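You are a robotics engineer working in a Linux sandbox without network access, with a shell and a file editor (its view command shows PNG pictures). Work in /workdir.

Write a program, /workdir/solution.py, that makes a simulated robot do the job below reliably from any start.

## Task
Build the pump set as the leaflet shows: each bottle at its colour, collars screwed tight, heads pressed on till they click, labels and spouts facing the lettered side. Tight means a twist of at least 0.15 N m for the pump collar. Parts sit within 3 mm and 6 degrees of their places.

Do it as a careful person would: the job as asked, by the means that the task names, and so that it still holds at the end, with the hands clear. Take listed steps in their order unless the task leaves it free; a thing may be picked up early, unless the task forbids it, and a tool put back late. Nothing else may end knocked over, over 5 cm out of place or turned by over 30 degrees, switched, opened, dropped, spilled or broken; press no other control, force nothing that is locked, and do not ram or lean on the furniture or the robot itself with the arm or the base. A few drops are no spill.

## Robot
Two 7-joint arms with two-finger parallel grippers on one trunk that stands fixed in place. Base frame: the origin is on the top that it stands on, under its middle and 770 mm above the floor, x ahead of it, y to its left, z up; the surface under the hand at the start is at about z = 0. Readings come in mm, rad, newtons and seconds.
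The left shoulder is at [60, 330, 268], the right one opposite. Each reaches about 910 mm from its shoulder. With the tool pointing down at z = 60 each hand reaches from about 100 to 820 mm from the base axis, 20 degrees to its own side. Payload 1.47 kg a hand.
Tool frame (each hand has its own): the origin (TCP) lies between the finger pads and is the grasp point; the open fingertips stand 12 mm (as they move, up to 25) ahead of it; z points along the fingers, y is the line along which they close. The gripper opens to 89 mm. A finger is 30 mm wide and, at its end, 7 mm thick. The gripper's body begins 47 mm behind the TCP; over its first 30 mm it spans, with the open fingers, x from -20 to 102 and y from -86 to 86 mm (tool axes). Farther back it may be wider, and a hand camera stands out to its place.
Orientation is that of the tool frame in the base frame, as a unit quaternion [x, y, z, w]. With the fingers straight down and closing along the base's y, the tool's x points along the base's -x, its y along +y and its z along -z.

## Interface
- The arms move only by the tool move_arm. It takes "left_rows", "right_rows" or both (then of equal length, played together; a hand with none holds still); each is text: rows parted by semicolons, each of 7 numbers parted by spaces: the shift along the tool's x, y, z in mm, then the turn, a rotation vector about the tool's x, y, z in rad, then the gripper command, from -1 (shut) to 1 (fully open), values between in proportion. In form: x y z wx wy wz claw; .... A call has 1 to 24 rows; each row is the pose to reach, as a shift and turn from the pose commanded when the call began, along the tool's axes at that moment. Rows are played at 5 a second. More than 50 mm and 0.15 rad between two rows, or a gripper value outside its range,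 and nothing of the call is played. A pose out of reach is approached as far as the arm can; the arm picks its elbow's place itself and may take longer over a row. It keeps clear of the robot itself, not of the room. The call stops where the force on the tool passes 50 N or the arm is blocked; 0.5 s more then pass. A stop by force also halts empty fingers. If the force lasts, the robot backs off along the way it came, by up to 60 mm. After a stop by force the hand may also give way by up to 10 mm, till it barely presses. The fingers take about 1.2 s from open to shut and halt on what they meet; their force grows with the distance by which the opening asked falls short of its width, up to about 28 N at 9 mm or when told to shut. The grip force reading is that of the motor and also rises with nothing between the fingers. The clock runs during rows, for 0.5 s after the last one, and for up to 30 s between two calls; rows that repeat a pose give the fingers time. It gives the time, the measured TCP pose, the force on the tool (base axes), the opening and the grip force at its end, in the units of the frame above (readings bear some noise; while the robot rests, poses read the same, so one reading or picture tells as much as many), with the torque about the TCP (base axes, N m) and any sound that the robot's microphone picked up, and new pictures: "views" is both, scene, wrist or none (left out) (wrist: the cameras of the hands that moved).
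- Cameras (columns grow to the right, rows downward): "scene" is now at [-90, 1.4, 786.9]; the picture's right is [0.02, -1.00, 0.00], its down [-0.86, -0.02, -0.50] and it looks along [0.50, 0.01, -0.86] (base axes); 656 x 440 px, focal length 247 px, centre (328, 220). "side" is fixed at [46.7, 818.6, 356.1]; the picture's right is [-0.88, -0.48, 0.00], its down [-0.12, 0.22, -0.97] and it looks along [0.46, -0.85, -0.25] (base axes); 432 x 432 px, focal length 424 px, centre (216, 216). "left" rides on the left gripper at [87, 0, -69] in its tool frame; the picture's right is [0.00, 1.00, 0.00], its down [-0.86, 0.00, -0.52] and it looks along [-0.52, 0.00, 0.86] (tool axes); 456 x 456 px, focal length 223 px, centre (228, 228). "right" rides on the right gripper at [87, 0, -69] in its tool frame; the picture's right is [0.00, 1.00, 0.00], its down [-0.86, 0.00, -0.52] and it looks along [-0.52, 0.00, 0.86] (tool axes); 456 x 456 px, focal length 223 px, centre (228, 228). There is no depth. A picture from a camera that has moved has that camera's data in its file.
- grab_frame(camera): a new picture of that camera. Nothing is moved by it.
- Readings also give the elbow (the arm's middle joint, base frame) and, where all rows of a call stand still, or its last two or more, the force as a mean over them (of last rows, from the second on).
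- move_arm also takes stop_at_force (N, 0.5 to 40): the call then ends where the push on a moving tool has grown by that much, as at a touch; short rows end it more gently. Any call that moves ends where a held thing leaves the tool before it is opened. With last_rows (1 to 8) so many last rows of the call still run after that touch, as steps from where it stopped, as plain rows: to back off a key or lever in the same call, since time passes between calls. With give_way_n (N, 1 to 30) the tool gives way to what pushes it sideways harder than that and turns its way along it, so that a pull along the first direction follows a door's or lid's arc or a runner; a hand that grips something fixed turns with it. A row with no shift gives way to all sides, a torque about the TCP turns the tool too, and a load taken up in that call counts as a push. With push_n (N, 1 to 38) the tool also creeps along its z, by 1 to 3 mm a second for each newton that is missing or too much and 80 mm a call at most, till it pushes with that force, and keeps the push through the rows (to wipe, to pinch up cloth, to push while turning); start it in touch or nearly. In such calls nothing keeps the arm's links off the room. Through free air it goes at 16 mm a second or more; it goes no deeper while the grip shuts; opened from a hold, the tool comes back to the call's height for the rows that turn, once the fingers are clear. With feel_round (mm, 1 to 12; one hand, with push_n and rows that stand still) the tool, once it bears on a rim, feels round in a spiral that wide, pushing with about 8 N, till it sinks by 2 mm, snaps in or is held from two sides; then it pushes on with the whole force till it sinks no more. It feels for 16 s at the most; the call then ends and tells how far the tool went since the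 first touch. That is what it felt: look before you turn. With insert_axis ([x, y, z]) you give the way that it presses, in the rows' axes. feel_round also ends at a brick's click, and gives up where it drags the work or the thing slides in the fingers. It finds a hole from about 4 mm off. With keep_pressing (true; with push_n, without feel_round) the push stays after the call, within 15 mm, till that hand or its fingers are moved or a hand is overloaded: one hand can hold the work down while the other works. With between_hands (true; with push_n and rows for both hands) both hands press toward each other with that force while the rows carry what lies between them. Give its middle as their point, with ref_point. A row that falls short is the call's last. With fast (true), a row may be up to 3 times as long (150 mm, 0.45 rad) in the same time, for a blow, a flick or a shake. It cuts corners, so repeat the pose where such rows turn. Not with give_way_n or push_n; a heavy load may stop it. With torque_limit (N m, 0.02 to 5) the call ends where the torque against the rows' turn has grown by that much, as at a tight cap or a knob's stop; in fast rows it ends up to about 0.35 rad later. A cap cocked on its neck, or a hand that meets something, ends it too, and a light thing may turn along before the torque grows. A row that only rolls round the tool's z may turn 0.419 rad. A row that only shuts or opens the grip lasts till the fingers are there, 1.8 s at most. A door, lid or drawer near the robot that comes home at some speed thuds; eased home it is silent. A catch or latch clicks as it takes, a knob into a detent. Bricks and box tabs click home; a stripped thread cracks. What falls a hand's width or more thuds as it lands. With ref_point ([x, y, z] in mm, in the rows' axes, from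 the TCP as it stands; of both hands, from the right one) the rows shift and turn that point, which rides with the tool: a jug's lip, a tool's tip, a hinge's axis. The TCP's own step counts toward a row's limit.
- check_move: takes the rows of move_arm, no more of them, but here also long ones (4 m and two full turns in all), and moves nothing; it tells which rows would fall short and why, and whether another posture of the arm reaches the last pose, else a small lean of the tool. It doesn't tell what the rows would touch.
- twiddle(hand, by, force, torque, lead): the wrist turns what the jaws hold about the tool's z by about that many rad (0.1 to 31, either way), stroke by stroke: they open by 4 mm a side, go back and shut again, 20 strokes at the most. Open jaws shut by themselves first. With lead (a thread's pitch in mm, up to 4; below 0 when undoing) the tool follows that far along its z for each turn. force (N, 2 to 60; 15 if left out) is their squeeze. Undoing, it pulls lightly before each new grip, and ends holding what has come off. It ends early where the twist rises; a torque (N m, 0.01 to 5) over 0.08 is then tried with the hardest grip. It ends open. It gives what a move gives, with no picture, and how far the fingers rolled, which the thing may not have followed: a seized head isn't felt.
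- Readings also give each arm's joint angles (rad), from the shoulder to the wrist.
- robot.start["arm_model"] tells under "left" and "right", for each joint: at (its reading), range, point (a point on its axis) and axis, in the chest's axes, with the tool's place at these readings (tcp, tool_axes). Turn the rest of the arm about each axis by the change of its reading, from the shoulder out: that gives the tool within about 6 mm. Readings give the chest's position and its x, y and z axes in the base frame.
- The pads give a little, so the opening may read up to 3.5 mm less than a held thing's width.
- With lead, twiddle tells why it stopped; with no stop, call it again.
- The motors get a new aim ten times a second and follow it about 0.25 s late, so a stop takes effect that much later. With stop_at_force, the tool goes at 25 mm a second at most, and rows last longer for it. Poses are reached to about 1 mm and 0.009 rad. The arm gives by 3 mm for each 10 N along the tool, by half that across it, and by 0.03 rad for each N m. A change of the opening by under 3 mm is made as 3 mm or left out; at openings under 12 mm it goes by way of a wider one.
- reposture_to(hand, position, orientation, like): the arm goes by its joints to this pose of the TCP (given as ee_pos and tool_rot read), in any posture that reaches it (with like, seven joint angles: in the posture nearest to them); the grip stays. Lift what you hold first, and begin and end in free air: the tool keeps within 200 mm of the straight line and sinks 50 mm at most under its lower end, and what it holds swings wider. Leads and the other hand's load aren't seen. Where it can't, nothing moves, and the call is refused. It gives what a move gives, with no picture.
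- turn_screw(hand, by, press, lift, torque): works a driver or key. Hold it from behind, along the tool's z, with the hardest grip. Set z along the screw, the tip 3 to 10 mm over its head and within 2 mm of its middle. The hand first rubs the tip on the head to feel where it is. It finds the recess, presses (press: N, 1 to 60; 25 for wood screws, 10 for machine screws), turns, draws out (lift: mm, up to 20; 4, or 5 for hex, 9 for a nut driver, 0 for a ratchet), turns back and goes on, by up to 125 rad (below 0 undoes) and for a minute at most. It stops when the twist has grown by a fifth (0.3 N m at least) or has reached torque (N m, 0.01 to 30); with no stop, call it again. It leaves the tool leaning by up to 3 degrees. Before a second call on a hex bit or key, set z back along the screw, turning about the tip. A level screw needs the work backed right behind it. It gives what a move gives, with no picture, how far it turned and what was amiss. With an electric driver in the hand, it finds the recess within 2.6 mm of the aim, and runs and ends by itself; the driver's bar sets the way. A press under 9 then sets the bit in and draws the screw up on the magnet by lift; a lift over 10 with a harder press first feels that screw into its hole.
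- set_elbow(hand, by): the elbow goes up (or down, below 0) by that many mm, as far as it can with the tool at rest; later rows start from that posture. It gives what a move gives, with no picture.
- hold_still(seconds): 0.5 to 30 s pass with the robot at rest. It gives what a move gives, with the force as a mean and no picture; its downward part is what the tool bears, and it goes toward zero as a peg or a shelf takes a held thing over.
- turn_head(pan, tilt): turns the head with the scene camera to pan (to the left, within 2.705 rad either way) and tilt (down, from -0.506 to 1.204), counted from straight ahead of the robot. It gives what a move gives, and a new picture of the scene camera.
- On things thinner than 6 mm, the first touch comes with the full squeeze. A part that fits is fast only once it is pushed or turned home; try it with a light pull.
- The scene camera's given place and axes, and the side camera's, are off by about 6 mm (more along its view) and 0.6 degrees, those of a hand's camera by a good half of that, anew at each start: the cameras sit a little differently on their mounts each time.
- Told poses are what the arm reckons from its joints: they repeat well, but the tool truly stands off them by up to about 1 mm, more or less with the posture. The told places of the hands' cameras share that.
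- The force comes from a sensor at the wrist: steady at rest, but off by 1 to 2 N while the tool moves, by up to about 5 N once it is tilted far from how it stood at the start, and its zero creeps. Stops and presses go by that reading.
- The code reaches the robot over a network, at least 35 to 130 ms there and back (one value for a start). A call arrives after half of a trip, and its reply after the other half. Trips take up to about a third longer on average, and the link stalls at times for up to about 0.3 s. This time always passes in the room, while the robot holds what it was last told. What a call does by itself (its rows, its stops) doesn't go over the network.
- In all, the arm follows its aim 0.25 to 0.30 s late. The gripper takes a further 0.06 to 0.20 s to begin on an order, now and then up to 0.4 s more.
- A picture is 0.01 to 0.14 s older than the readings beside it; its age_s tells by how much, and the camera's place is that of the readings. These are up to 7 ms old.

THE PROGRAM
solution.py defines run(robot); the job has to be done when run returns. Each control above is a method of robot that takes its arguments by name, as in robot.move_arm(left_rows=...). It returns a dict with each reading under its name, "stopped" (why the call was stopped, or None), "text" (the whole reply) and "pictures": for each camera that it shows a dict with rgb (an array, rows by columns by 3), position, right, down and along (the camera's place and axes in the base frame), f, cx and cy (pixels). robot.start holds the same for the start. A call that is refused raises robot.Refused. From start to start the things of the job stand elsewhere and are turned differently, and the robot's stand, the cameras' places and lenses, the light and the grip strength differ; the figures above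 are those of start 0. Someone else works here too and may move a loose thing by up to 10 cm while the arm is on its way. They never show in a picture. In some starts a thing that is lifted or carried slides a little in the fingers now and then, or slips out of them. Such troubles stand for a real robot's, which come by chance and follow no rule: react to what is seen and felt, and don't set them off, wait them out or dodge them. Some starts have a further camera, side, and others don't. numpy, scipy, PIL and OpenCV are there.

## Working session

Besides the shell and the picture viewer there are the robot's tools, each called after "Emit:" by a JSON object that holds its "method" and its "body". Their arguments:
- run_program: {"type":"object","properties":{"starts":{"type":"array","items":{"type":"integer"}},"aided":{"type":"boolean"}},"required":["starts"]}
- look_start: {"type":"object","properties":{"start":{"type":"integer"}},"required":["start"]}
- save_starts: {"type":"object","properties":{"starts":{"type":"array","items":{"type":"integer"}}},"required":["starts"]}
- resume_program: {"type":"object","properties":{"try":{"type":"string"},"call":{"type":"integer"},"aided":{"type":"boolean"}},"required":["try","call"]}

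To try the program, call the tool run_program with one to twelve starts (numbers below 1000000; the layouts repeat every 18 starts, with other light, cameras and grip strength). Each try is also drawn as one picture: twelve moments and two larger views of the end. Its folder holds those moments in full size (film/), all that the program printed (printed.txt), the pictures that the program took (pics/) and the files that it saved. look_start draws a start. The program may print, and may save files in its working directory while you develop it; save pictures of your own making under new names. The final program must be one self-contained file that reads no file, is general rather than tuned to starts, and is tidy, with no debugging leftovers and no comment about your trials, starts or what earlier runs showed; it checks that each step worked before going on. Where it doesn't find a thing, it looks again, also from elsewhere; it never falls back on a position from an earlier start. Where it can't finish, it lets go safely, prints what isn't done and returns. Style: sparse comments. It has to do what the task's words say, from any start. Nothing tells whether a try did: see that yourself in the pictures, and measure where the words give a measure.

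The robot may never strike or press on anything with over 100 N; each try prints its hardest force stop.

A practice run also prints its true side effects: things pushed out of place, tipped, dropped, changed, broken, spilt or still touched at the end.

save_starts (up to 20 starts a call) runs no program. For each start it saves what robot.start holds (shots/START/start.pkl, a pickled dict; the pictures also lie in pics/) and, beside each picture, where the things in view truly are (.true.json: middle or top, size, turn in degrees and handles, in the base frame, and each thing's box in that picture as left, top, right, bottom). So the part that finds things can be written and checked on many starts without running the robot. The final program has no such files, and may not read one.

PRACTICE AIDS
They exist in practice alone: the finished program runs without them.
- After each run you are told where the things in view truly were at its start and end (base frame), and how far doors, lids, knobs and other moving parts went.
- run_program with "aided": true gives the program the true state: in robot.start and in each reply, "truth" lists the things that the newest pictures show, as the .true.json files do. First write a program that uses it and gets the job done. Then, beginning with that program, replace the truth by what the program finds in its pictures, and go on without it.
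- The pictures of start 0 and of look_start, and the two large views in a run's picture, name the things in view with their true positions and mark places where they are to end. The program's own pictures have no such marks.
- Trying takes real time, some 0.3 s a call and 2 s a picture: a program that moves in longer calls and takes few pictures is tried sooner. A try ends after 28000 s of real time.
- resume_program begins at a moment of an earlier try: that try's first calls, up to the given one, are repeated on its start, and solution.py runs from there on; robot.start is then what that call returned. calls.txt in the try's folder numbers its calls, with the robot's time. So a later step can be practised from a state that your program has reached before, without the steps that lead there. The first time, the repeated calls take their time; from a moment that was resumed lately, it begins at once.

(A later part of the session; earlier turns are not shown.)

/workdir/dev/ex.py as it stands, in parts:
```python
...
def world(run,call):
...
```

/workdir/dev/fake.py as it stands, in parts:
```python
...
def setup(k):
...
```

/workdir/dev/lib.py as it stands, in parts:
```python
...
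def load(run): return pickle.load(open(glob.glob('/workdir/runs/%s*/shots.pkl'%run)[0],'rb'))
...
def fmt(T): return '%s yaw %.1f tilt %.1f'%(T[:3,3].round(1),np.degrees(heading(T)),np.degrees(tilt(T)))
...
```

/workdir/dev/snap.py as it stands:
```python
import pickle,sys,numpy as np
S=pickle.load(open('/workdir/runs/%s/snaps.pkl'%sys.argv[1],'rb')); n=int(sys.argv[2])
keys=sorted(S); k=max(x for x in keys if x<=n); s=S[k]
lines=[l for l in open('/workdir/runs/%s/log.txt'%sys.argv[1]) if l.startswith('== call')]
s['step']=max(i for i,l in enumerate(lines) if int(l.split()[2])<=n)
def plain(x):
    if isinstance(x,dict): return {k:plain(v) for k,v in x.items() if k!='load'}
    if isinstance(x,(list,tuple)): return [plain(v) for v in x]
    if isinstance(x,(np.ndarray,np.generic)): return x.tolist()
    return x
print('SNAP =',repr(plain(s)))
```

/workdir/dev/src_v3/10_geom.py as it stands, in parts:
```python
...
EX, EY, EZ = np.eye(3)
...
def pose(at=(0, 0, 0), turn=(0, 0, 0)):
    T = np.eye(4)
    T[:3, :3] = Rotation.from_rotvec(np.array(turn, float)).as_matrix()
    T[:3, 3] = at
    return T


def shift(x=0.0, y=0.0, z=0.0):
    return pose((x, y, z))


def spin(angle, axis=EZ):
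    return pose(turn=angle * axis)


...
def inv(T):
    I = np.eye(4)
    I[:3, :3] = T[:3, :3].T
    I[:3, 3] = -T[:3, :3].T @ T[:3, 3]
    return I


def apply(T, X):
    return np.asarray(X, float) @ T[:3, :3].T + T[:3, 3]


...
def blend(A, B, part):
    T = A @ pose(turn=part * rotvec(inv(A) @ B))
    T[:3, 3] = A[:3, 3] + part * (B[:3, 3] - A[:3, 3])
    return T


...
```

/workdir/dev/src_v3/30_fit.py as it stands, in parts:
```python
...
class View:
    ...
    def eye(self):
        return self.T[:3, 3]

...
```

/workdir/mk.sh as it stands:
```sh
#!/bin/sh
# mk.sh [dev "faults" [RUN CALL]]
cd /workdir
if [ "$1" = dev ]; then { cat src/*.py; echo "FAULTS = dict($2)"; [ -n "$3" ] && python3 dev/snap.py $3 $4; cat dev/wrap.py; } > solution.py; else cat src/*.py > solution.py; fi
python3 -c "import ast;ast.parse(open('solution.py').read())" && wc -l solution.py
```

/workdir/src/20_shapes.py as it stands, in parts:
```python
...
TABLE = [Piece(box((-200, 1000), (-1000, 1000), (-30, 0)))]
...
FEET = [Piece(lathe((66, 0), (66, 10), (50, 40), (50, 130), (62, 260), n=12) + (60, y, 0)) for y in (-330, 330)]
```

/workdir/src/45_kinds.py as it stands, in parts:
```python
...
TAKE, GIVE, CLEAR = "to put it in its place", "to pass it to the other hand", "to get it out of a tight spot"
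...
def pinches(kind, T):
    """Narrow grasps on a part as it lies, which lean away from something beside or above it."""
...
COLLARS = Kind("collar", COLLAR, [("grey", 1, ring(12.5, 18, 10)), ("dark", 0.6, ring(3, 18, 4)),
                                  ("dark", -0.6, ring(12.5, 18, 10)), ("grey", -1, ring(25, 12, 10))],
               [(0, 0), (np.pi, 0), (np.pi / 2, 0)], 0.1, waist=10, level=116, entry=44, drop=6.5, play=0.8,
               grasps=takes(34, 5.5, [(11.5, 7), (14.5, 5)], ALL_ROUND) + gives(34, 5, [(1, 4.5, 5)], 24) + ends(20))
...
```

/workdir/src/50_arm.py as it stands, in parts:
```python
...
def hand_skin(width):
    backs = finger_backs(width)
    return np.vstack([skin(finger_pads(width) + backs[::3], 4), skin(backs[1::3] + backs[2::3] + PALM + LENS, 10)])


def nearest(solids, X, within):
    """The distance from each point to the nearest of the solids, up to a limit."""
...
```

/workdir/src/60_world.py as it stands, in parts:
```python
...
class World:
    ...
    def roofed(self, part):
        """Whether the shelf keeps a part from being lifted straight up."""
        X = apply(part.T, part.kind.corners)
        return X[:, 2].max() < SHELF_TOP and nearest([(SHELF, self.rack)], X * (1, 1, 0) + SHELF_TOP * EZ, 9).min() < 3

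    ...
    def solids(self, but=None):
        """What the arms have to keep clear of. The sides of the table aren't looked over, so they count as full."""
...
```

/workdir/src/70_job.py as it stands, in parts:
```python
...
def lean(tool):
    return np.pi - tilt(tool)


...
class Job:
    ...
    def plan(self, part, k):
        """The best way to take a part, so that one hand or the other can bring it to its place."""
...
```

```bash
cd /workdir; cat src/20_shapes.py; sed -n 1,40p dev/fake.py; ls runs/036_start106/film; cat runs/036_start106/printed.txt | tail -5
```

```text
# ---------------------------------------------------------------- shapes

# Weights on the outward slope of red, green, blue and warmth at an outline.
DARK, PALE = np.array([1, 1, 1, 0]) / 3, np.array([0, 0, -0.4, 0.8])
CAMERA = frame((87, 0, -69.3), (-0.5168, 0, 0.8561), EY)
OPEN = 88.8


def reach(width):
    """How far the fingertips stand ahead of the TCP."""
    return float(np.interp(width, (0, 10, 20, 34, 48, 70, 89), (24.3, 25.1, 25.3, 24.8, 23.2, 18.8, 12.1)))


def rounded(half_x, zs, ys, r):
    a = np.linspace(0, np.pi / 2, 5)
    return np.array([(sx * (half_x - r + r * np.cos(t)), y, z + sz * r * (np.sin(t) - 1))
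                     for sx in (-1, 1) for z, sz in zip(zs, (-1, 1)) for t in a for y in ys])


def finger_pads(width):
    tip, y = reach(width), width / 2
    return [Piece(points * (1, side, 1), DARK) for side in (-1, 1) for points in (
        rounded(15, (tip - 37, tip - 0.4), (y, y + 1.8), 3), rounded(16, (tip - 39, tip), (y + 1.8, y + 6.5), 3))]


def finger_backs(width):
    tip, y = reach(width), width / 2
    knee = (np.interp(width, (0, 25, 89), (54, 63, 86)), np.interp(width, (0, 25, 89), (-38, -42, -65)))
    parts = [box((-12, 12), (y + 6, y + 13), (tip - 45, tip - 9)),
             np.vstack([box((-16, 16), (y, y + 15), (tip - 38, tip - 52)), box((-16, 16), (8, 34), (-50,))]),
             np.vstack([box((-8, 8), (y + 6, y + 18), (tip - 39,)), box((-8, 8), (knee[0],), (knee[1] - 8, knee[1] + 6)),
                        box((-8, 8), (30, 52), (-75,))])]
    return [Piece(points * (1, side, 1)) for side in (-1, 1) for points in parts]


PALM = [Piece(np.vstack([box((-28, 28), (-48, 48), (-44,)), box((-38, 38), (-52, 52), (-120, -155))]))]
LENS = [Piece(np.vstack([box((72, 106), (-16, 16), (-64, -100)), box((30,), (-8, 8), (-130,))])),
        Piece(box((-61, -30), (-20, 20), (-78, -120)))]

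PITCH, POCKET, CADDY_TOP = 74.0, 25.0, 40.0
CADDY = [Piece(box((-115, 115), (-40, 40), (0, CADDY_TOP)), PALE)]
for _x in (-PITCH, 0, PITCH):
    CADDY += [Piece(pad((_x - POCKET, _x + POCKET), (-POCKET, POCKET), CADDY_TOP), DARK, EZ),
              Piece(pad((_x - 20, _x + 20), (-36, -29), CADDY_TOP), DARK, EZ)]

COLOURS = ("teal", "purple", "orange")
THREAD = 6.0

# Each part has its z along its axis and its label or spout toward -y.
BOTTLE = [Piece(np.vstack([rounded(h, (-h, h), (z,), 2.6)[:, (0, 2, 1)]
                           for h, z in ((20.4, 0), (23, 2.6), (23, 91.6), (21.7, 93))])),
          Piece(lathe((12, 93), (12, 112.2))), Piece(ring(9.2, 112.2), DARK, EZ)]

PUMP = [Piece(lathe((2.6, -97), (3.1, -96), (3.1, -38.5), n=16), PALE),
        Piece(lathe((3.6, -38.5), (7.6, -28.5), (7.6, 0), n=24), PALE), Piece(lathe((11.9, 0), (11.9, 2.5)), PALE),
        Piece(lathe((7.2, 2.5), (7.2, 19.5), n=24), PALE), Piece(lathe((4, 19.5), (4, 34.7), (3.2, 35.7), n=24), PALE)]

PUMP_TOP = [Piece(piece.points) for piece in PUMP[2:]]

COLLAR = [Piece(lathe((16.9, 0), (16.9, 15.5), (15.6, 20))), Piece(ring(8.2, 20), DARK, EZ), Piece(ring(15.5, 20), None, EZ),
          Piece(ring(13.3, 0), DARK, -EZ), Piece(ring(16.8, 0), None, -EZ)]


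def tube(*spine):
    return np.vstack([apply(frame(at, way, EX), ring(3.5, 0, 12)) for at, way in spine])


HEAD = [Piece(lathe((8.6, 0), (8.6, 11.3), n=24), DARK),
        Piece(lathe((9, 11.3), (12.2, 13), (12.2, 21.8), (11.2, 22.8))),
        Piece(tube(((0, -10, 18.9), -EY), ((0, -32.5, 17.1), (0, -1, -0.3))), DARK),
        Piece(tube(((0, -32.5, 17.1), (0, -1, -0.3)), ((0, -37.4, 12), (0, -1, -1))), DARK)]

SHELF_TOP, SHELF_Y, PUMP_PITCH, BOARD_TOP = 112.0, 90.0, 62.0, 8.0
BOARD = Piece(box((-105, 105), (-125, 125), (0, BOARD_TOP)))
SHELF = [Piece(box(xs, (65, 115), (low, SHELF_TOP))) for xs, low in (((-100, 100), 104), ((-100, -92), 0), ((92, 100), 0))]
PEGS = [Piece(lathe((3, BOARD_TOP), (3, 19), n=8) + (x, -68, 0)) for x in (-PUMP_PITCH, 0, PUMP_PITCH)]
RACK, RACK_FACES = [BOARD] + SHELF + PEGS, [BOARD, Piece(pad((-100, 100), (65, 115), SHELF_TOP), None, EZ)]
TRAY = [Piece(box((-50, 50), (-135, 135), (0, BOARD_TOP)))]
TABLE = [Piece(box((-200, 1000), (-1000, 1000), (-30, 0)))]
LEAFLET = [Piece(np.vstack([pad((-210, 210), (-97, 97), 0), pad((-210, 210), (25, 50), 267)]))]
MAST = [Piece(box((-80, 85), (-45, 45), (0, 70))), Piece(box((-130, 25), (-45, 45), (0, 900)))]
# The arms stay within these bounds: walls ahead and to the sides, and a wall shelf on brackets to the right.
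BOUNDS = [Piece(box((740, 1200), (-1200, 1200), (0, 1200))), Piece(box((-600, 900), (850, 1200), (0, 1200))),
          Piece(box((-600, 480), (-1200, -360), (715, 1200))),
          Piece(np.vstack([pad((-600, 900), (-1200, -560), 720), pad((-600, 900), (-1200, -720), 480),
                           pad((-600, 900), (-1200, -720), 0)]))]
FEET = [Piece(lathe((66, 0), (66, 10), (50, 40), (50, 130), (62, 260), n=12) + (60, y, 0)) for y in (-330, 330)]
from lib import *
from xl import ARM_MODEL
KINDS={k.name:k for k in BOTTLES+[PUMPS,COLLARS,HEADS]}
class Fake:
    class Refused(Exception): pass
    def __init__(s):
        s.start={'arm_model':ARM_MODEL,'chest position':[0,0,268]}; s.ch={n:Chain(ARM_MODEL[n],np.array([0,0,268.])) for n in('left','right')}; s.q={}; s.w={'left':OPEN,'right':OPEN}; s.want=0; s.calls=0
        for n in s.ch: s.q[n]=s.ch[n].at.copy(); s.start.update(s.rep(n))
    def rep(s,n):
        T=s.ch[n].forward(s.q[n][None])[2][0]; s.calls+=1
        return {n+'_ee_pos':T[:3,3],n+'_tool_rot':Rotation.from_matrix(T[:3,:3]).as_quat(),n+'_joint angles':s.q[n],n+'_grip_width':s.w[n],'stopped':None,'text':'heard: snap'}
    def reposture_to(s,hand,like,**k): s.q[hand]=np.array(like); return s.rep(hand)
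    def grab_frame(s,**k): return None
    def twiddle(s,hand,**k): s.w[hand]=49; return dict(s.rep(hand),stopped='torque')
    def move_arm(s,left_rows=None,right_rows=None,**k):
        n='left' if left_rows else 'right'; rows=np.array([r.split() for r in (left_rows or right_rows).split(';')],float); T0=s.ch[n].forward(s.q[n][None])[2][0]
        for r in rows:
            q,miss=s.ch[n].solve(s.q[n][None],(T0@pose(r[:3],r[3:6]))[None],8); s.q[n]=q[0]
        if miss[0]>1: print('    short',n,miss,q.round(1),[sys._getframe(i).f_code.co_name for i in (3,4)])
        s.w[n]=s.want if rows[-1,6]==-1 else (rows[-1,6]+1)*44.5
        return dict(s.rep(n),stopped='torque' if 'torque_limit' in k else None)
TRAYS={7:(320,341,-83),8:(367,332,-87),11:(360,317,-90),12:(343,335,-84),16:(354,398,-93),17:(310,382,-78),3:(322,291,-88),6:(314,280,-80),10:(349,350,-93),13:(264,392,-87),14:(366,222,-87),15:(338,332,-99),0:(339,332,-99),1:(375,272,-90),2:(305,380,-90),4:(325,301,-90),5:(361,250,-87),9:(381,246,-86)}
def setup(k):
    r=Fake(); j=Job(r); d=pickle.load(open('world_%d.pkl'%k,'rb')); w=j.world
    w.caddy,w.rack,w.leaflet,w.fence=d['caddy'],d['rack'],d['leaflet'],d['fence']; w.loose=[Part(KINDS[n],T,[],True) for n,T in d['parts']]
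    x,y,a=TRAYS[k]; w.tray=pose((x,y,0),np.radians(a)*EZ)
    for a in j.arms: r.q[a.name]=a.rest; a.state.update(r.rep(a.name))
    j.stale=False; j.examine=lambda p:setattr(p,'T',p.kind.resting(p.T) if apply(p.T,p.kind.points)[:,2].min()<-2 else p.T); j.check_load=lambda a:None; j.aim=lambda kind,k,v:w.seat(kind,k); j.check_seat=lambda kind,k,v:w.seat(kind,k)
    w.track=lambda *a:None; w.track_caddy=lambda *a:None; Arm.look=lambda s:None
    w.on_seat=lambda kind,k,*a:Body([],w.seat(kind,k),[0]*6); j.check_labels=lambda:None
    def survey(): j.stale=False
    j.survey=survey
    return r,j
if __name__=='__main__':
  for k in map(int,sys.argv[1].split(',')):
    r,j=setup(k); out=[]; t0=time.time()
    pick,ways_in,go,ho=j.pick,j.ways_in,j.go,j.hand_over
    def p(part,way,grasp):
        r.want=grasp.width; out.append('%s%s%s%.1f'%(part.kind.name[0] if part.kind is not PUMPS else 'd',way.arm.name[0].upper(),{TAKE:'',GIVE:'g',CLEAR:'x'}[grasp.use],way.cost)); pick(part,way,grasp)
    def g(way):
00_0s.png
01_53s.png
02_127s.png
03_209s.png
04_358s.png
05_573s.png
06_799s.png
07_1038s.png
08_1279s.png
09_1591s.png
10_1959s.png
11_2405s.png
[2137] the collar isn't where it was seen
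[2275] no collar is within reach
[2398] no collar is within reach
Gave up: no collar is within reach.
Not done: the collar of the purple bottle; tightening the purple bottle's collar; the collar of the orange bottle; tightening the orange bottle's collar; the head of the teal bottle; the head of the purple bottle; the head of the orange bottle; the check of the teal bottle's spout; the check of the purple bottle's spout; the check of the orange bottle's spout.
```

View /workdir/runs/036_start106/film.png

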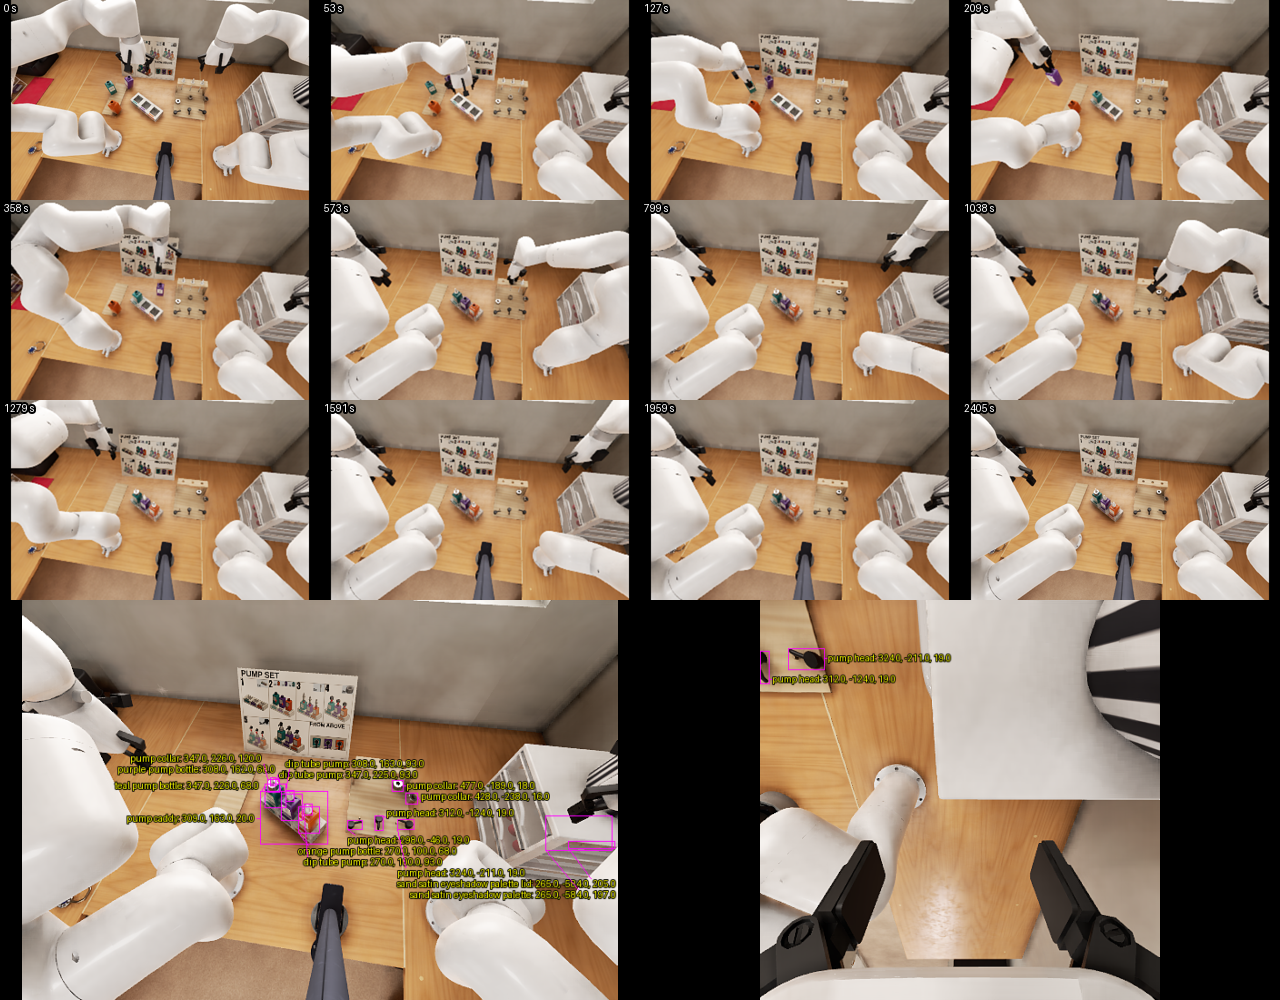

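```bash
cd /workdir; cat src/50_arm.py; cat dev/ex.py | head -40
```

```text
# ---------------------------------------------------------------- arms

CRUISE = 200.0


def clicked(reply):
    return any(line.startswith("heard") and ("snap" in line or "click" in line) for line in reply["text"].splitlines())


class Setback(Exception):
    """A step that did not work out; it may be tried again."""


class Surprise(Setback):
    """Something isn't where it was thought to be; the table has to be looked over again."""


def turn_between(A, B):
    """The rotation vectors that turn each A into its B."""
    sine = np.cross(A, B, axis=1).sum(2) / 2
    size = np.maximum(np.linalg.norm(sine, axis=1), 1e-9)
    return sine * (np.arctan2(size, ((A * B).sum((1, 2)) - 1) / 2) / size)[:, None]


class Chain:
    """An arm's kinematics, for many postures at once."""

    def __init__(self, model, chest):
        self.at, (self.low, self.high) = np.array(model["at"]), np.array(model["range"]).T
        self.points, self.axes = np.array(model["point"]) + chest, unit(model["axis"])
        self.tool = frame(np.array(model["tcp"]) + chest, model["tool_axes"][2], model["tool_axes"][0])
        self.skew = [np.cross(np.eye(3), axis) for axis in self.axes]

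    def forward(self, q):
        T = np.tile(np.eye(4), (len(q), 1, 1))
        points, axes = np.zeros((2, len(q), 7, 3))
        for i, K in enumerate(self.skew):
            points[:, i] = T[:, :3, :3] @ self.points[i] + T[:, :3, 3]
            axes[:, i] = T[:, :3, :3] @ self.axes[i]
            a = (q[:, i] - self.at[i])[:, None, None]
            T[:, :3, :3] = T[:, :3, :3] @ (np.eye(3) + np.sin(a) * K + (1 - np.cos(a)) * (K @ K))
            T[:, :3, 3] = points[:, i] - T[:, :3, :3] @ self.points[i]
        return points, axes, T @ self.tool

    def solve(self, q, goal, rounds, tidy=0.0):
        """Postures near q that reach the goals, and by how much they miss. tidy lifts the elbow and eases the joints."""
        for left in range(rounds, -1, -1):
            points, axes, T = self.forward(q)
            turn = turn_between(T[:, :3, :3], goal[:, :3, :3])
            miss = np.hstack([(goal[:, :3, 3] - T[:, :3, 3]) / 300, turn])
            if not left:
                return q, 300 * np.linalg.norm(miss, axis=1)
            J = np.concatenate([np.cross(axes, T[:, None, :3, 3] - points) / 300, axes], 2)
            wish = np.zeros_like(q)
            if tidy and left > 4:
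                wish[:, :3] = np.cross(axes[:, :3], points[:, 3:4] - points[:, :3])[..., 2] / 400
                wish[:, 2] -= 0.25 * q[:, 2]
                wish += 1.5 * (np.maximum(self.low + 0.5 - q, 0) - np.maximum(q - self.high + 0.5, 0))
                wish *= tidy
            rest = miss - (wish[:, None] @ J)[:, 0]
            step = wish + (J @ np.linalg.solve(J.transpose(0, 2, 1) @ J + 1e-3 * np.eye(6), rest[..., None]))[..., 0]
            step /= np.maximum(np.abs(step).max(1, keepdims=True) / 0.4, 1)
            q = np.clip(q + step, self.low + 0.02, self.high - 0.02)

    def margin(self, q):
        return np.minimum(q - self.low, self.high - q).min(-1)


@functools.lru_cache(None)
def hand_skin(width):
    backs = finger_backs(width)
    return np.vstack([skin(finger_pads(width) + backs[::3], 4), skin(backs[1::3] + backs[2::3] + PALM + LENS, 10)])


def nearest(solids, X, within):
    """The distance from each point to the nearest of the solids, up to a limit."""
    flat = X.reshape(-1, 3)
    room, (x, y, z) = np.full(len(flat), float(within)), np.ascontiguousarray(flat.T)
    for pieces, T in solids:
        for piece in pieces:
            if piece.facing is None:
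                corners = apply(T, piece.points)
                low, high = corners.min(0) - within, corners.max(0) + within
                near = np.flatnonzero((z < high[2]) & (y > low[1]) & (y < high[1]) & (x > low[0]) & (x < high[0]))
                room[near] = np.minimum(room[near], piece.distance(apply(inv(T), flat[near])))
    return room.reshape(X.shape[:-1])


def upright(at, yaw):
    """The tool pointing down, with its camera toward yaw."""
    return pose(at, yaw * EZ) @ DOWN


def above(T, load=()):
    """The pose raised till wrist, hand and load are higher than all that stands on the table."""
    X = np.vstack([lathe((22, 26), (90, -50), (65, -270), n=12), box((106,), (-16, 16), (-64, -100)), *load])
    return shift(z=max(CRUISE - apply(T, X)[:, 2].min(), 0)) @ T


class Arm:
    def __init__(self, robot, name, state):
        self.robot, self.name, self.state = robot, name, state
        self.chain = Chain(state["arm_model"][name], np.array(state["chest position"], float))
        self.side = 1 if name == "left" else -1
        self.mount = Mount(CAMERA)
        self.opening, self.load, self.other = OPEN, None, None
        self.aim = self.T  # the commanded pose, which rows count from
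        self.home = upright((200, 475 * self.side, 370), 0)
        seeds = np.array([(self.side * self.chain.axes[0, 2] * 0.85, -0.3, 0, 2.2, 0, 1.2, j7) for j7 in (-2, 0, 2)])
        q, miss = self.chain.solve(seeds, np.array([self.home] * 3), 45, tidy=0.5)
        self.rest = q[np.argmin(miss + np.abs(q[:, 6]))]

    @property
    def T(self):
        return pose(self.state[self.name + "_ee_pos"], Rotation.from_quat(self.state[self.name + "_tool_rot"]).as_rotvec())

    @property
    def q(self):
        return np.array(self.state[self.name + "_joint angles"], float)

    @property
    def width(self):
        return float(self.state[self.name + "_grip_width"])

    @property
    def aside(self):
        return gap(self.T, self.home) < 20

    @property
    def carried(self):
        return () if self.load is None else apply(self.load.T, self.load.kind.corners)

    def call(self, control, goal=None, **arguments):
        reply = getattr(self.robot, control)(**arguments)
        self.state.update(reply)
        short = goal is None or reply["stopped"] or "out of reach" in reply["text"] or gap(goal, self.T) > 15
        self.aim = self.T if short else goal
        if self.load and self.width < 4:
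            name, self.load = self.load.kind.name, None
            raise Surprise("the %s slipped from the fingers" % name)
        return reply

    def look(self):
        picture = self.robot.grab_frame(camera=self.name)["pictures"][self.name]
        carrier = frame(picture["position"], picture["along"], picture["right"]) @ inv(CAMERA)
        carrier[:3, 3] = self.T[:3, 3]
        view = View(picture, self.mount, carrier, self.width)
        if self.load:
            view.cover(self.load.kind.pieces, carrier @ self.load.T, 4)
        return view

    def balls(self, q, width, load=()):
        """Spheres that enclose the arm (the first 11), the hand and what it holds."""
        points, _, T = self.chain.forward(q)
        chain = [(0, 3, t, r) for t, r in ((0.3, 72), (0.55, 70), (0.8, 70), (1, 80))]
        chain += [(3, 4, t, r) for t, r in ((0.22, 70), (0.42, 58), (0.62, 52), (0.82, 55), (1, 62))]
        chain += [(4, 6, 0.5, 56), (4, 6, 1, 46)]
        arm = np.stack([points[:, a] * (1 - t) + points[:, b] * t for a, b, t, _ in chain], 1)
        y, knee = width / 2 + 5, np.interp(width, (0, 89), (44, 72))
        hand = [(88, 0, -82, 25), (55, 0, -112, 14), (-42, 0, -100, 28)]
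        for s in (-1, 1):
            hand += [(0, 18 * s, -120, 42), (0, 20 * s, -72, 36), (0, knee * s, -55, 20),
                     (0, y * s, reach(width) - 14, 18), (0, (y + 6) * s, reach(width) - 40, 20)]
        hand = np.array(hand + [(*point, 5) for point in load], float)
        centres = np.concatenate([arm, hand[:, :3] @ T[:, :3, :3].transpose(0, 2, 1) + T[:, None, :3, 3]], 1)
        return centres, np.array([c[3] for c in chain] + list(hand[:, 3]), float)

    def room(self, q, solids, width, beside, load=(), aloft=False):
        """The room in each posture to the things, the feet and the other arm; aloft, the hand's room counts too."""
        centres, radii = self.balls(q, width, load)
        count = len(radii) if aloft else 11
        room = (nearest(solids, centres[:, 1:count], 140) - radii[1:count]).min(1)
        if aloft:
            room = np.minimum(room, (centres[:, 4:, 2] - radii[4:]).min(1) - CRUISE + 30)
        for arm, first, margin in ((self, 7, 0), (self.other, 0, 78)):
            offset = centres[:, first:] - arm.chain.points[0]
            offset[..., 2] = np.maximum(offset[..., 2], 0)
            bulge = np.interp(centres[:, first:, 2], (130, 220), (48, 62)) + margin
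            room = np.minimum(room, (np.linalg.norm(offset, axis=2) - bulge - radii[first:]).min(1))
        theirs, sizes = self.other.balls(beside[None], self.other.width)
        sizes[:4] += 50
        apart = np.linalg.norm(centres[:, :count, None] - theirs, axis=3) - radii[:count, None] - sizes
        return np.minimum(room, apart.min((1, 2)))

    def postures(self, paths, solids, width, load=(), roll=(0, 0), beside=None):
        """For each path of tool poses: the cost of the best posture that can follow it, and that posture above its start.

        roll is how far the tool must be free to turn about its z at the path's end; beside is the
        other arm's posture, if it isn't to be put aside.
        """
        if beside is None:
            beside = self.other.q if self.other.aside else self.other.rest
        paths = np.array([[above(path[0], load), *path] for path in paths])
        chain, shoulder = self.chain, self.chain.points[0]
        seeds = np.array([(0, -0.3, 0, 2.2, j5, j6, j7) for j7 in (-2, 0, 2)
                          for j5, j6 in ((0, 1.2), (1.4, 1), (-1.4, 1), (2.6, -1), (-2.6, -1))], float)
        goals = np.repeat(paths[:, -1], len(seeds), 0)
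        q = np.tile(seeds, (len(paths), 1))
        way = goals[:, :3, 3] - 200 * goals[:, :3, 2] - shoulder
        q[:, 0] = np.arctan2(way[:, 1], way[:, 0]) * chain.axes[0, 2]
        q, miss = chain.solve(q, goals, 45, tidy=0.5)
        alive = np.flatnonzero(miss < 1)
        costs, starts = np.full(len(goals), np.inf), q.copy()
        if len(alive):
            q = q[alive]
            _, axes, T = chain.forward(q)
            sense = (axes[:, 6] * T[:, :3, 2]).sum(1)
            margin = np.min([chain.margin(q + np.outer(sense * r, np.eye(7)[6])) for r in roll], 0)
            room, worst, bend = self.room(q, solids, width, beside), np.zeros(len(q)), q[:, 3]
            for k in range(paths.shape[1] - 1, 0, -1):
                for part in (0.34, 0.67, 1):
                    goal = np.array([blend(path[k], path[k - 1], part) for path in paths])[alive // len(seeds)]
                    q, miss = chain.solve(q, goal, 5)
                    margin, worst, bend = np.minimum(margin, chain.margin(q)), np.maximum(worst, miss), np.minimum(bend, q[:, 3])
                room = np.minimum(room, self.room(q, solids, width, beside, load, aloft=k == 1))
            elbow = chain.forward(q)[0][:, 3, 2]
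            cost = (0.12 * np.abs(q - self.q).max(1) + 5 * np.maximum(0.4 - margin, 0) + np.maximum(25 - room, 0) / 15
                    + np.maximum(540 - elbow, 0) / 100 + 1.0 * (np.abs(q[:, 4]) > 2) + 0.2 * np.abs(q[:, 2])
                    + 4 * np.maximum(1.3 - bend, 0))
            costs[alive] = np.where((worst < 1.5) & (margin > 0.1) & (room > 2) & (bend > 0.75), cost, np.inf)
            starts[alive] = q
        best = costs.reshape(len(paths), -1).argmin(1) + len(seeds) * np.arange(len(paths))
        return costs[best], starts[best]

    def route(self, goal, solids):
        """The legs, from posture to posture, of a way to the goal that stays high over the table."""
        start, chain = self.q, self.chain
        room = functools.partial(self.room, solids=solids, width=self.width, beside=self.other.q, load=self.carried, aloft=True)
        ends = room(np.array([start, goal]))

        def lack(stops):
            q = np.vstack([np.linspace(a, b, int(np.abs(a - b).max() / 0.05) + 2) for a, b in zip(stops, stops[1:])])
            need = np.minimum(ends[0] + 40 * np.abs(q - start).max(1), ends[1] + 40 * np.abs(q - goal).max(1))
            return (np.minimum(need - 3, 20) - room(q)).max()

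        def raised(q, level):
            T = chain.forward(q[None])[2][0]
            return chain.solve(q[None], (shift(z=max(level - T[2, 3], 0)) @ T)[None], 12)[0][0]

        def routes():
            random = np.random.default_rng(0)
            middle = (start + goal) / 2
            yield [start, goal]
            for level in (280, 340, 400):
                yield [start, raised(middle, level), goal]
                yield [start, raised(start, level), raised(middle, level), raised(goal, level), goal]
            for _ in range(200):
                level = random.uniform(250, 420)
                aside = np.clip(middle + random.normal(0, random.uniform(0.2, 0.9), 7), chain.low + 0.35, chain.high - 0.35)
                aside[1] = max(aside[1], -1.0)
                yield [start, raised(start, level), raised(aside, level), raised(goal, level), goal]

        least, best = np.inf, None
        for tried, stops in enumerate(routes()):
            least, best = min((least, best), (lack(stops), stops), key=lambda pair: pair[0])
            if least <= (0 if tried < 6 else 8):
                break
        if least > 18:
            raise Setback("no free way for the %s arm" % self.name)
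        for k in range(len(best) - 2, 0, -1):
            if lack(best[:k] + best[k + 1:]) <= max(least, 0):
                del best[k]
        return zip(best, best[1:])

    def travel(self, goal, solids):
        """Rises, then swings to a posture."""
        for _ in range(3):
            high = above(self.T, self.carried)
            if gap(high, self.T) > 5:
                self.move(high)
            if np.abs(goal - self.q).max() < 0.01 or all(self.swing(*leg) for leg in self.route(goal, solids)):
                return
        raise Setback("the %s arm can't go its way" % self.name)

    def repose(self, goal):
        T = self.chain.forward(goal[None])[2][0]
        return self.call("reposture_to", T, hand=self.name, position=T[:3, 3].tolist(), like=goal.tolist(),
                         orientation=Rotation.from_matrix(T[:3, :3]).as_quat().tolist())["stopped"]

    def swing(self, start, goal):
        """Goes by the joints from one posture to another, and tells whether it got there.

        A swing that is wide, bows too far or is refused is made in halves, and a small rest by rows.
        """
        way = self.chain.forward(np.linspace(start, goal, 15))[2]
        at = way[:, :3, 3]
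        bow = np.linalg.norm(at - np.linspace(at[0], at[-1], 15), axis=1).max()
        if np.abs(goal - start)[:6].max() < 1.3 and bow < 170 and at[:, 2].min() > min(at[0, 2], at[-1, 2]) - 40:
            with contextlib.suppress(self.robot.Refused):
                if self.repose(goal) and gap(self.T, way[-1]) > 10:
                    with contextlib.suppress(self.robot.Refused):
                        self.repose(start)
                    raise Setback("the %s arm met something on its way" % self.name)
                return self.stray(goal) < 80
        if np.abs(goal - start).max() > 0.4:
            middle = (start + goal) / 2
            return self.swing(start, middle) and self.swing(middle, goal)
        self.move(way[-1])
        return gap(self.T, way[-1]) < 10 and self.stray(goal) < 160

    def stray(self, posture):
        """How far the joints are from where that posture has them, in mm."""
        here, there = self.chain.forward(np.array([self.q, posture]))[0]
        return np.linalg.norm(here - there, axis=1).max()

    def play(self, rows, goal=None, **options):
        claw = np.clip(self.opening / 44.5 - 1, -1, 1) if self.opening < OPEN else 1
        text = ";".join(" ".join("%.4f" % v for v in (*row, claw)) for row in rows)
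        return self.call("move_arm", goal, **{self.name + "_rows": text}, **options)

    def move(self, *goals, step=45.0, opening=None, **options):
        """Goes along straight lines through the poses; the reply tells how it ended."""
        if opening is not None:
            self.opening = opening
        poses = [self.aim]
        for goal in goals:
            last = poses[-1]
            n = max(1, int(np.ceil(max(gap(last, goal) / step, norm(rotvec(inv(last) @ goal)) / 0.14))))
            poses += [blend(last, goal, (i + 1) / n) for i in range(n)]
        for first in range(1, len(poses), 24):
            some = poses[first:first + 24]
            rows = [inv(poses[first - 1]) @ T for T in some]
            reply = self.play([(*row[:3, 3], *rotvec(row)) for row in rows], some[-1], **options)
            if reply["stopped"]:
                break
        return reply

    def reach(self, goal, **options):
        self.move(goal, **options)
        if gap(self.T, goal) > 4:
            raise Surprise("the %s hand doesn't get where it should" % self.name)

    def grip(self, opening):
        self.move(self.aim, opening=opening)
        return self.width

    def roll(self, sense, step, **options):
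        """Turns the tool about its z as far as the wrist allows; returns why it was stopped, if it was."""
        _, axes, T = self.chain.forward(self.q[None])
        onward = sense * np.dot(axes[0, 6], T[0, :3, 2]) > 0
        free = self.chain.high[6] - self.q[6] if onward else self.q[6] - self.chain.low[6]
        rows = [(0, 0, 0, 0, 0, sense * step * (i + 1)) for i in range(min(int((free - 0.3) / step), 22))]
        return self.play(rows, **options)["stopped"] if rows else None
# ex.py RUN kind x,y,z shots : redo an examine offline
from fake import *
import re
def world(run,call):
    S=pickle.load(open('../runs/%s/snaps.pkl'%run,'rb')); s=S[max(k for k in S if k<=call)]; w=World()
    if s['caddy'] is None: s=S[min(k for k in S if k>0)]
    w.caddy,w.rack,w.leaflet,w.fence=s['caddy'],s['rack'],s['leaflet'],s['fence']
    w.loose=[Part(KINDS[n],T,[],u) for n,T,u in s['parts']]; w.stacks=[[KINDS[n] for n in x] for x in s['stacks']]; w.tight=s['tight']
    x,y,a=TRAYS[int(run.split('start')[1])%18]; w.tray=pose((x,y,0),np.radians(a)*EZ)
    M={}
    for n,a in s['arms'].items(): M[n]=Mount(CAMERA); M[n].T,M[n].gains=a['mount'],a['gains']
    return w,M
if __name__=='__main__':
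  run,kind=sys.argv[1],KINDS[sys.argv[2]]; S=pickle.load(open('../runs/%s/shots.pkl'%run,'rb')); rows=[]
  for arg in sys.argv[3:]:
    at,ids=arg.split(':'); at=np.array(at.split(','),float); ids=list(map(int,ids.split(',')))
    w,M=world(run,S[ids[0]]['call']); views=[mkview(S[i],M[S[i]['cam']]) for i in ids]
    fits=[identify(kind,views,at,w.screens(),w.floors(at))]
    for f in fits[:3]: print('sup %.2f n %d merit %.2f'%(f.support,f.count,f.merit),apply(f.T,kind.middle).round(1),fmt(f.T))
    print([(t['centre'],t['yaw'],t['tilt']) for t in S[ids[0]]['truth'] if sys.argv[2] in t['name']])
    rows+=[draw(v,[fits[0]],3,130) for v in views]
  cv2.imwrite('/tmp/ex.png',np.vstack([np.hstack(rows[i:i+3]+[rows[0]*0]*(3-len(rows[i:i+3]))) for i in range(0,len(rows),3)])[...,::-1])
```

```bash
cd /workdir; ./mk.sh dev >/dev/null; cd dev; export OMP_NUM_THREADS=1 OPENBLAS_NUM_THREADS=1; cat lib.py | head -30; cat > p3.py <<'E'
from ex import *
S=pickle.load(open('../runs/036_start106/shots.pkl','rb'))
print([t for t in S[-1]['truth'] if 'collar' in t['name']])
r,j=setup(16); w0,M=world('036_start106',640); w=j.world
w.caddy,w.rack,w.leaflet,w.fence,w.stacks,w.tight=w0.caddy,w0.rack,w0.leaflet,w0.fence,w0.stacks,w0.tight
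w.loose=w0.loose
for p in w.loose:
    print(p.kind.name,fmt(p.T),apply(inv(w.rack),p.centre).round(1),(inv(w.rack)@p.T)[:3,2].round(2), w.roofed(p))
for p in w.loose:
  if p.kind is COLLARS:
    kind=p.kind; solids=w.solids(p); around=solids+[(FEET+TABLE,np.eye(4))]
    n=collections.Counter()
    best=[]
    for g in kind.grasps+pinches(kind,p.T):
        T=p.T@g.T
        if lean(T)>0.85: n[g.use,'lean']+=1; continue
        if nearest([(kind.pieces,inv(g.T))],hand_skin(g.opening),2).min()<=1: n[g.use,'self']+=1; continue
        X=apply(T,hand_skin(g.opening))
        ds=[nearest([([pc],S_)],X,20).min() for pcs,S_ in around for pc in pcs if pc.facing is None]
        best.append((min(ds),int(np.argmin(ds)),g.use[3:6],round(lean(T),2),g.cost))
    print(n); best.sort(key=lambda b:-b[0]); 
    for u in ('put','pas','get'): print([b for b in best if b[2]==u][:6])
    print([ (i,len(pcs)) for i,(pcs,_) in enumerate(around)])
E
python3 p3.py
```

```text
import glob,pickle,sys,json,time
for _f in sorted(glob.glob('/workdir/src/*.py')): exec(compile(open(_f).read(),_f,'exec'))
sys.path.insert(0,'/workdir/dev')
from show import sheet
def camT(p):
    return frame(p['position'],p['along'],p['right'])
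def draw(view,bodies,scale=3,crop=None,span=1.5):
    im=cv2.resize(view.rgb.astype('u1'),None,fx=scale,fy=scale,interpolation=cv2.INTER_CUBIC)
    allp=[]
    for body in bodies:
        P,n,t=body.outline(view)
        if not len(P): continue
        at=view.pixels(apply(body.seen_from(view),P)); o,s=find_edges(view,at,n,t,span); allp.append(at)
        for a,oo,ss in zip(at,o,s):
            cv2.circle(im,tuple(np.round(((a+.5)*scale-.5)*16).astype(int)),14,(0,255,0) if ss>10 and abs(oo)<.9 else (255,0,255),-1,cv2.LINE_AA,4)
    if crop is not None:
        c=np.vstack(allp).mean(0) if allp else view.centre
        M=np.float32([[1,0,crop*scale/2-c[0]*scale],[0,1,crop*scale/2-c[1]*scale]]).round()
        im=cv2.warpAffine(im,M,(int(crop*scale),)*2)
    return im
def load(run): return pickle.load(open(glob.glob('/workdir/runs/%s*/shots.pkl'%run)[0],'rb'))
def mkview(s,mount):
    st=s['state']; n=s['cam']
    carrier=frame(s['position'],s['along'],s['right'])@inv(CAMERA); carrier[:3,3]=st[n+'_ee_pos']
    return View(s,mount,carrier,st[n+'_grip_width'])
def truthT(t):
    off={'pump caddy':(0,0,20),'pump collar':(0,0,10),'pump head':(0,-13.5,11.2),'dip tube pump':(0,0,-31),'pump parts rack':(0,0,56),'leaflet':(0,0,133),'bottle board':(0,0,4)}.get(t['name'],(0,0,56))
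    return pose(t['centre'],(0,0,np.radians(t['yaw'])))@pose(-np.array(off,float))
def tget(s,n): return [truthT(t) for t in s['truth'] if t['name']==n]
def fmt(T): return '%s yaw %.1f tilt %.1f'%(T[:3,3].round(1),np.degrees(heading(T)),np.degrees(tilt(T)))
[{'name': 'pump collar', 'centre': [347.0, 226.0, 120.0], 'size': [34.0, 34.0, 20.0], 'yaw': 85.0, 'tilt': 0, 'foot_top_z': [110.0, 130.0]}, {'name': 'pump collar', 'centre': [477.0, -189.0, 18.0], 'size': [34.0, 34.0, 20.0], 'yaw': -128.0, 'tilt': 0, 'foot_top_z': [8.0, 28.0]}, {'name': 'pump collar', 'centre': [428.0, -238.0, 16.0], 'size': [34.0, 34.0, 20.0], 'yaw': 104.0, 'tilt': 23, 'foot_top_z': [-2.0, 33.0]}]
collar [ 429.1 -235.5    4.2] yaw -0.6 tilt 16.1 [112.2  33.5  14.2] [ 0.28 -0.01  0.96] False
collar [ 427.3 -130.4    7.1] yaw 1.7 tilt 0.0 [ 4.3 31.  17.5] [0. 0. 1.] False
head [293.1 -34.5   6.6] yaw 25.2 tilt 0.0 [ -90.6 -103.9   18.5] [0. 0. 1.] False
head [ 326.  -125.     5.8] yaw -90.0 tilt 0.0 [ -0.3 -70.4  17.7] [0. 0. 1.] False
head [ 320.3 -223.4    6.5] yaw 159.0 tilt 0.0 [ 98.1 -75.3  18.3] [0. 0. 1.] False
Counter({('to pass it to the other hand', 'lean'): 360, ('to get it out of a tight spot', 'lean'): 144})
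[(np.float64(5.557618456884455), 55, 'put', 0.57, 1.5), (np.float64(5.557618456884455), 55, 'put', 0.57, 1.5), (np.float64(4.6655160561119615), 55, 'put', 0.38, 1.0), (np.float64(4.6655160561119615), 55, 'put', 0.38, 1.0), (np.float64(4.039773367926699), 10, 'put', 0.28, 0.5), (np.float64(3.9542376742958254), 6, 'put', 0.28, 0.5)]
[]
[(np.float64(2.1920423748954434), 9, 'get', 0.25, 15.270000000000001), (np.float64(1.3258909348162007), 9, 'get', 0.25, 15.350000000000001), (np.float64(-0.1357586281748695), 6, 'get', 0.4, 15.360000000000001), (np.float64(-1.9495725206233914), 10, 'get', 0.25, 15.350000000000001), (np.float64(-2.3276278329266233), 6, 'get', 0.4, 15.440000000000001), (np.float64(-2.3389992415887377), 6, 'get', 0.4, 15.440000000000001)]
[(0, 8), (1, 1), (2, 7), (3, 1), (4, 7), (5, 3), (6, 5), (7, 5), (8, 3), (9, 5), (10, 3), (11, 5), (12, 5), (13, 4), (14, 4), (15, 4), (16, 3)]
Counter({('to pass it to the other hand', 'lean'): 360, ('to get it out of a tight spot', 'lean'): 144})
[(np.float64(9.239836515771998), 9, 'put', 0.5, 1.5), (np.float64(9.236271672967149), 9, 'put', 0.5, 1.5), (np.float64(9.225704479169426), 9, 'put', 0.5, 1.5), (np.float64(8.891297127682595), 9, 'put', 0.5, 1.5), (np.float64(8.887992352623105), 9, 'put', 0.5, 1.5), (np.float64(8.87807392509471), 9, 'put', 0.5, 1.5)]
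[]
[(np.float64(4.195780575192604), 9, 'get', 0.6, 15.08), (np.float64(4.190436114989124), 9, 'get', 0.6, 15.08), (np.float64(4.188470636435058), 9, 'get', 0.6, 15.08), (np.float64(4.183119059242257), 9, 'get', 0.6, 15.08), (np.float64(4.181217981705835), 9, 'get', 0.6, 15.08), (np.float64(4.1762239886655035), 9, 'get', 0.6, 15.08)]
[(0, 8), (1, 1), (2, 7), (3, 1), (4, 7), (5, 3), (6, 5), (7, 5), (8, 3), (9, 5), (10, 3), (11, 5), (12, 5), (13, 4), (14, 4), (15, 4), (16, 3)]
```

```bash
cd /workdir/dev; export OMP_NUM_THREADS=1 OPENBLAS_NUM_THREADS=1; grep -h "examined collar\|plan collar" ../runs/*start{16,34,52,70,88}/log.txt 2>/dev/null | head -20; cat > p3.py <<'E'
from ex import *
r,j=setup(16); w0,M=world('036_start106',640); w=j.world
w.caddy,w.rack,w.leaflet,w.fence,w.stacks,w.tight=w0.caddy,w0.rack,w0.leaflet,w0.fence,w0.stacks,w0.tight
w.loose=w0.loose
w.loose[0].T=pose((428.2,-233.5,7.6))@spin(np.radians(24.3),EX)
w.loose[1].T=pose((477.3,-189.2,8.3))
names=[]
for p in w.loose:
    print(p.kind.name,fmt(p.T),apply(inv(w.rack),p.centre).round(1),(inv(w.rack)@p.T)[:3,2].round(2), w.roofed(p))
for p in w.loose:
  if p.kind is COLLARS:
    kind=p.kind; solids=w.solids(p); around=solids+[(FEET+TABLE,np.eye(4))]
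    n=collections.Counter()
    best=[]
    for g in kind.grasps+pinches(kind,p.T):
        T=p.T@g.T
        if lean(T)>0.85: n[g.use,'lean']+=1; continue
        if nearest([(kind.pieces,inv(g.T))],hand_skin(g.opening),2).min()<=1: n[g.use,'self']+=1; continue
        X=apply(T,hand_skin(g.opening))
        ds=[nearest([([pc],S_)],X,20).min() for pcs,S_ in around for pc in pcs if pc.facing is None]
        path=[T@g.back,T]
        lifts=[4] if g.use is CLEAR else (8,45,90)
        passed = [shift(z=z) @ path[-1] for z in lifts] + [blend(path[0], path[-1], part) for part in (0.35, 0.7)]+[shift(z=z) @ path[0] for z in (0, 55)]
        rooms=[round(float(nearest(around,apply(T_,hand_skin(g.opening)[::2]),12).min()),1) for T_ in passed]
        best.append((round(float(min(ds)),1),int(np.argmin(ds)),g.use[3:6],round(float(lean(T)),2),round(g.cost,1),rooms))
    print(n); best.sort(key=lambda b:-b[0]); 
    for u in ('put','pas','get'): print(*[b for b in best if b[2]==u][:8],sep='\n')
    print(j.plan(p,1))
E
python3 p3.py
```

```text
 examined collar [378.9 -44.1   8.7] yaw -3.6 tilt 0.0
 plan collar ('right', np.float64(0.1), 'to put it in its place', 'lean 0', array([ 0.73, -0.13,  0.  ,  2.18,  0.  ,  1.09, -1.56]))
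 examined collar [ 427.3 -130.     8.6] yaw -4.7 tilt 0.0
 plan collar ('left', np.float64(1.2), 'to put it in its place', 'lean 14', array([ 0.95,  0.25,  0.03,  1.76, -0.24,  0.98, -2.12]))
 examined collar [ 429.6 -233.2    7.3] yaw -6.8 tilt 23.7
 plan collar ('right', np.float64(5.7), 'to put it in its place', 'lean 10', array([ 0.13, -0.3 , -0.01,  2.34,  0.18,  1.12, -1.41]))
collar [ 428.2 -233.5    7.6] yaw 0.0 tilt 24.3 [111.5  32.7  17. ] [0.41 0.   0.91] False
collar [ 477.3 -189.2    8.3] yaw 0.0 tilt 0.0 [62.7 81.4 18.6] [0. 0. 1.] True
head [293.1 -34.5   6.6] yaw 25.2 tilt 0.0 [ -90.6 -103.9   18.5] [0. 0. 1.] False
head [ 326.  -125.     5.8] yaw -90.0 tilt 0.0 [ -0.3 -70.4  17.7] [0. 0. 1.] False
head [ 320.3 -223.4    6.5] yaw 159.0 tilt 0.0 [ 98.1 -75.3  18.3] [0. 0. 1.] False
Counter({('to pass it to the other hand', 'lean'): 354, ('to get it out of a tight spot', 'lean'): 144, ('to put it in its place', 'lean'): 12})
(1.5, 6, 'put', 0.42, 0.0, [1.5, 1.5, 1.5, -10.6, -4.1, -17.1, -17.1])
(1.4, 12, 'put', 0.17, 1.0, [1.4, 3.3, 3.3, 6.5, 3.7, 10.0, 10.0])
(1.0, 12, 'put', 0.5, 1.5, [2.9, 2.9, 11.4, 5.8, 6.8, 2.7, 2.7])
(1.0, 12, 'put', 0.5, 1.5, [2.1, 2.2, 9.7, 6.9, 7.0, 3.8, 3.8])
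(0.5, 55, 'put', 0.5, 1.0, [1.8, 1.7, 6.2, 9.5, 7.7, 6.4, 6.4])
(0.3, 12, 'put', 0.5, 1.0, [1.6, 1.5, 8.3, 8.4, 7.5, 5.3, 5.3])
(0.2, 10, 'put', 0.35, 1.0, [-0.9, 1.3, 4.5, 8.0, 3.8, 8.7, 8.7])
(-0.6, 6, 'put', 0.42, 0.5, [-0.6, -0.6, -0.6, -12.6, -6.1, -19.1, -19.1])
(-11.8, 55, 'pas', 0.8, np.float64(5.9), [-4.6, -3.8, -2.7, -3.8, -3.9, -1.1, -2.3])
(-13.7, 55, 'pas', 0.8, np.float64(5.9), [-8.3, -3.4, -3.0, -3.6, -6.9, -3.9, -3.7])
(-14.8, 55, 'pas', 0.82, np.float64(5.9), [-11.0, -4.0, -4.0, -8.7, -9.8, -7.9, -4.0])
(-14.8, 55, 'pas', 0.82, np.float64(5.9), [-11.0, -2.0, 0.5, -3.5, -9.8, 3.5, 8.0])
(-14.9, 55, 'pas', 0.82, np.float64(5.9), [-6.9, -4.0, -4.0, -8.8, -9.8, -7.8, -4.0])
(-14.9, 55, 'pas', 0.82, np.float64(5.9), [-6.0, -3.7, 0.8, -1.6, -4.7, 6.2, 11.1])
(3.3, 9, 'get', 0.25, 15.3, [5.8, 2.5, 8.0, -3.1, -3.1])
(1.5, 9, 'get', 0.25, 15.4, [4.9, 1.2, 6.7, -4.2, -4.2])
(0.5, 6, 'get', 0.4, 15.4, [0.5, -18.9, -8.4, -29.4, -29.4])
(-0.9, 10, 'get', 0.25, 15.4, [3.1, 3.6, 8.5, -1.3, -1.3])
(-1.6, 6, 'get', 0.4, 15.4, [-1.6, -20.5, -10.3, -30.6, -29.6])
(-1.6, 6, 'get', 0.4, 15.4, [-0.6, -19.5, -9.3, -29.6, -29.6])
(-1.9, 9, 'get', 0.25, 15.5, [2.1, 8.6, 12.0, 4.6, 4.6])
(-2.1, 9, 'get', 0.25, 15.5, [2.4, -1.7, 2.3, -5.6, -5.6])
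(None, None)
Counter({('to pass it to the other hand', 'lean'): 360, ('to get it out of a tight spot', 'lean'): 144})
(-1.7, 12, 'put', 0.0, 0.0, [0.1, -2.8, -3.7, -2.0, -2.7, -2.8, 2.5])
(-2.5, 10, 'put', 0.25, 0.5, [-0.5, -3.5, -4.0, -3.0, -2.8, -3.2, -1.2])
(-2.6, 10, 'put', 0.0, 0.5, [-3.2, -2.7, -2.5, -3.9, -2.4, -2.7, 7.5])
(-2.9, 10, 'put', 0.0, 0.0, [-2.1, -0.5, -3.6, -2.0, -2.7, -0.5, 3.6])
(-2.9, 10, 'put', 0.25, 0.5, [-2.8, -3.2, -4.0, -3.9, -3.0, -1.8, -0.5])
(-2.9, 10, 'put', 0.0, 0.5, [-3.2, -2.7, -1.4, -3.9, -2.4, -2.7, 7.8])
(-2.9, 10, 'put', 0.25, 1.0, [-2.9, -3.2, -3.9, -3.4, -3.4, -2.7, 4.7])
(-3.0, 10, 'put', 0.25, 0.5, [-3.3, -3.1, -3.9, -3.5, -2.8, -3.2, -0.2])

(-1.2, 12, 'get', 0.8, 15.4, [-3.5, 12.0, 2.3, 12.0, 12.0])
(-2.3, 10, 'get', 0.25, 15.3, [-2.9, -3.6, -3.2, -3.9, 12.0])
(-2.5, 10, 'get', 0.25, 15.3, [-3.7, -3.6, -3.2, -3.9, 12.0])
(-2.6, 12, 'get', 0.8, 15.4, [-3.5, 8.5, 3.1, 12.0, 12.0])
(-2.7, 10, 'get', 0.6, 15.1, [-3.0, -3.8, -3.1, -3.8, 12.0])
(-2.8, 12, 'get', 0.8, 15.4, [-2.2, 12.0, 6.9, 12.0, 12.0])
(-2.9, 10, 'get', 0.8, 15.4, [-2.9, 2.7, 1.2, 10.8, 12.0])
(-2.9, 10, 'get', 0.8, 14.7, [-3.7, -3.6, -3.9, -3.8, 12.0])
(None, None)
```

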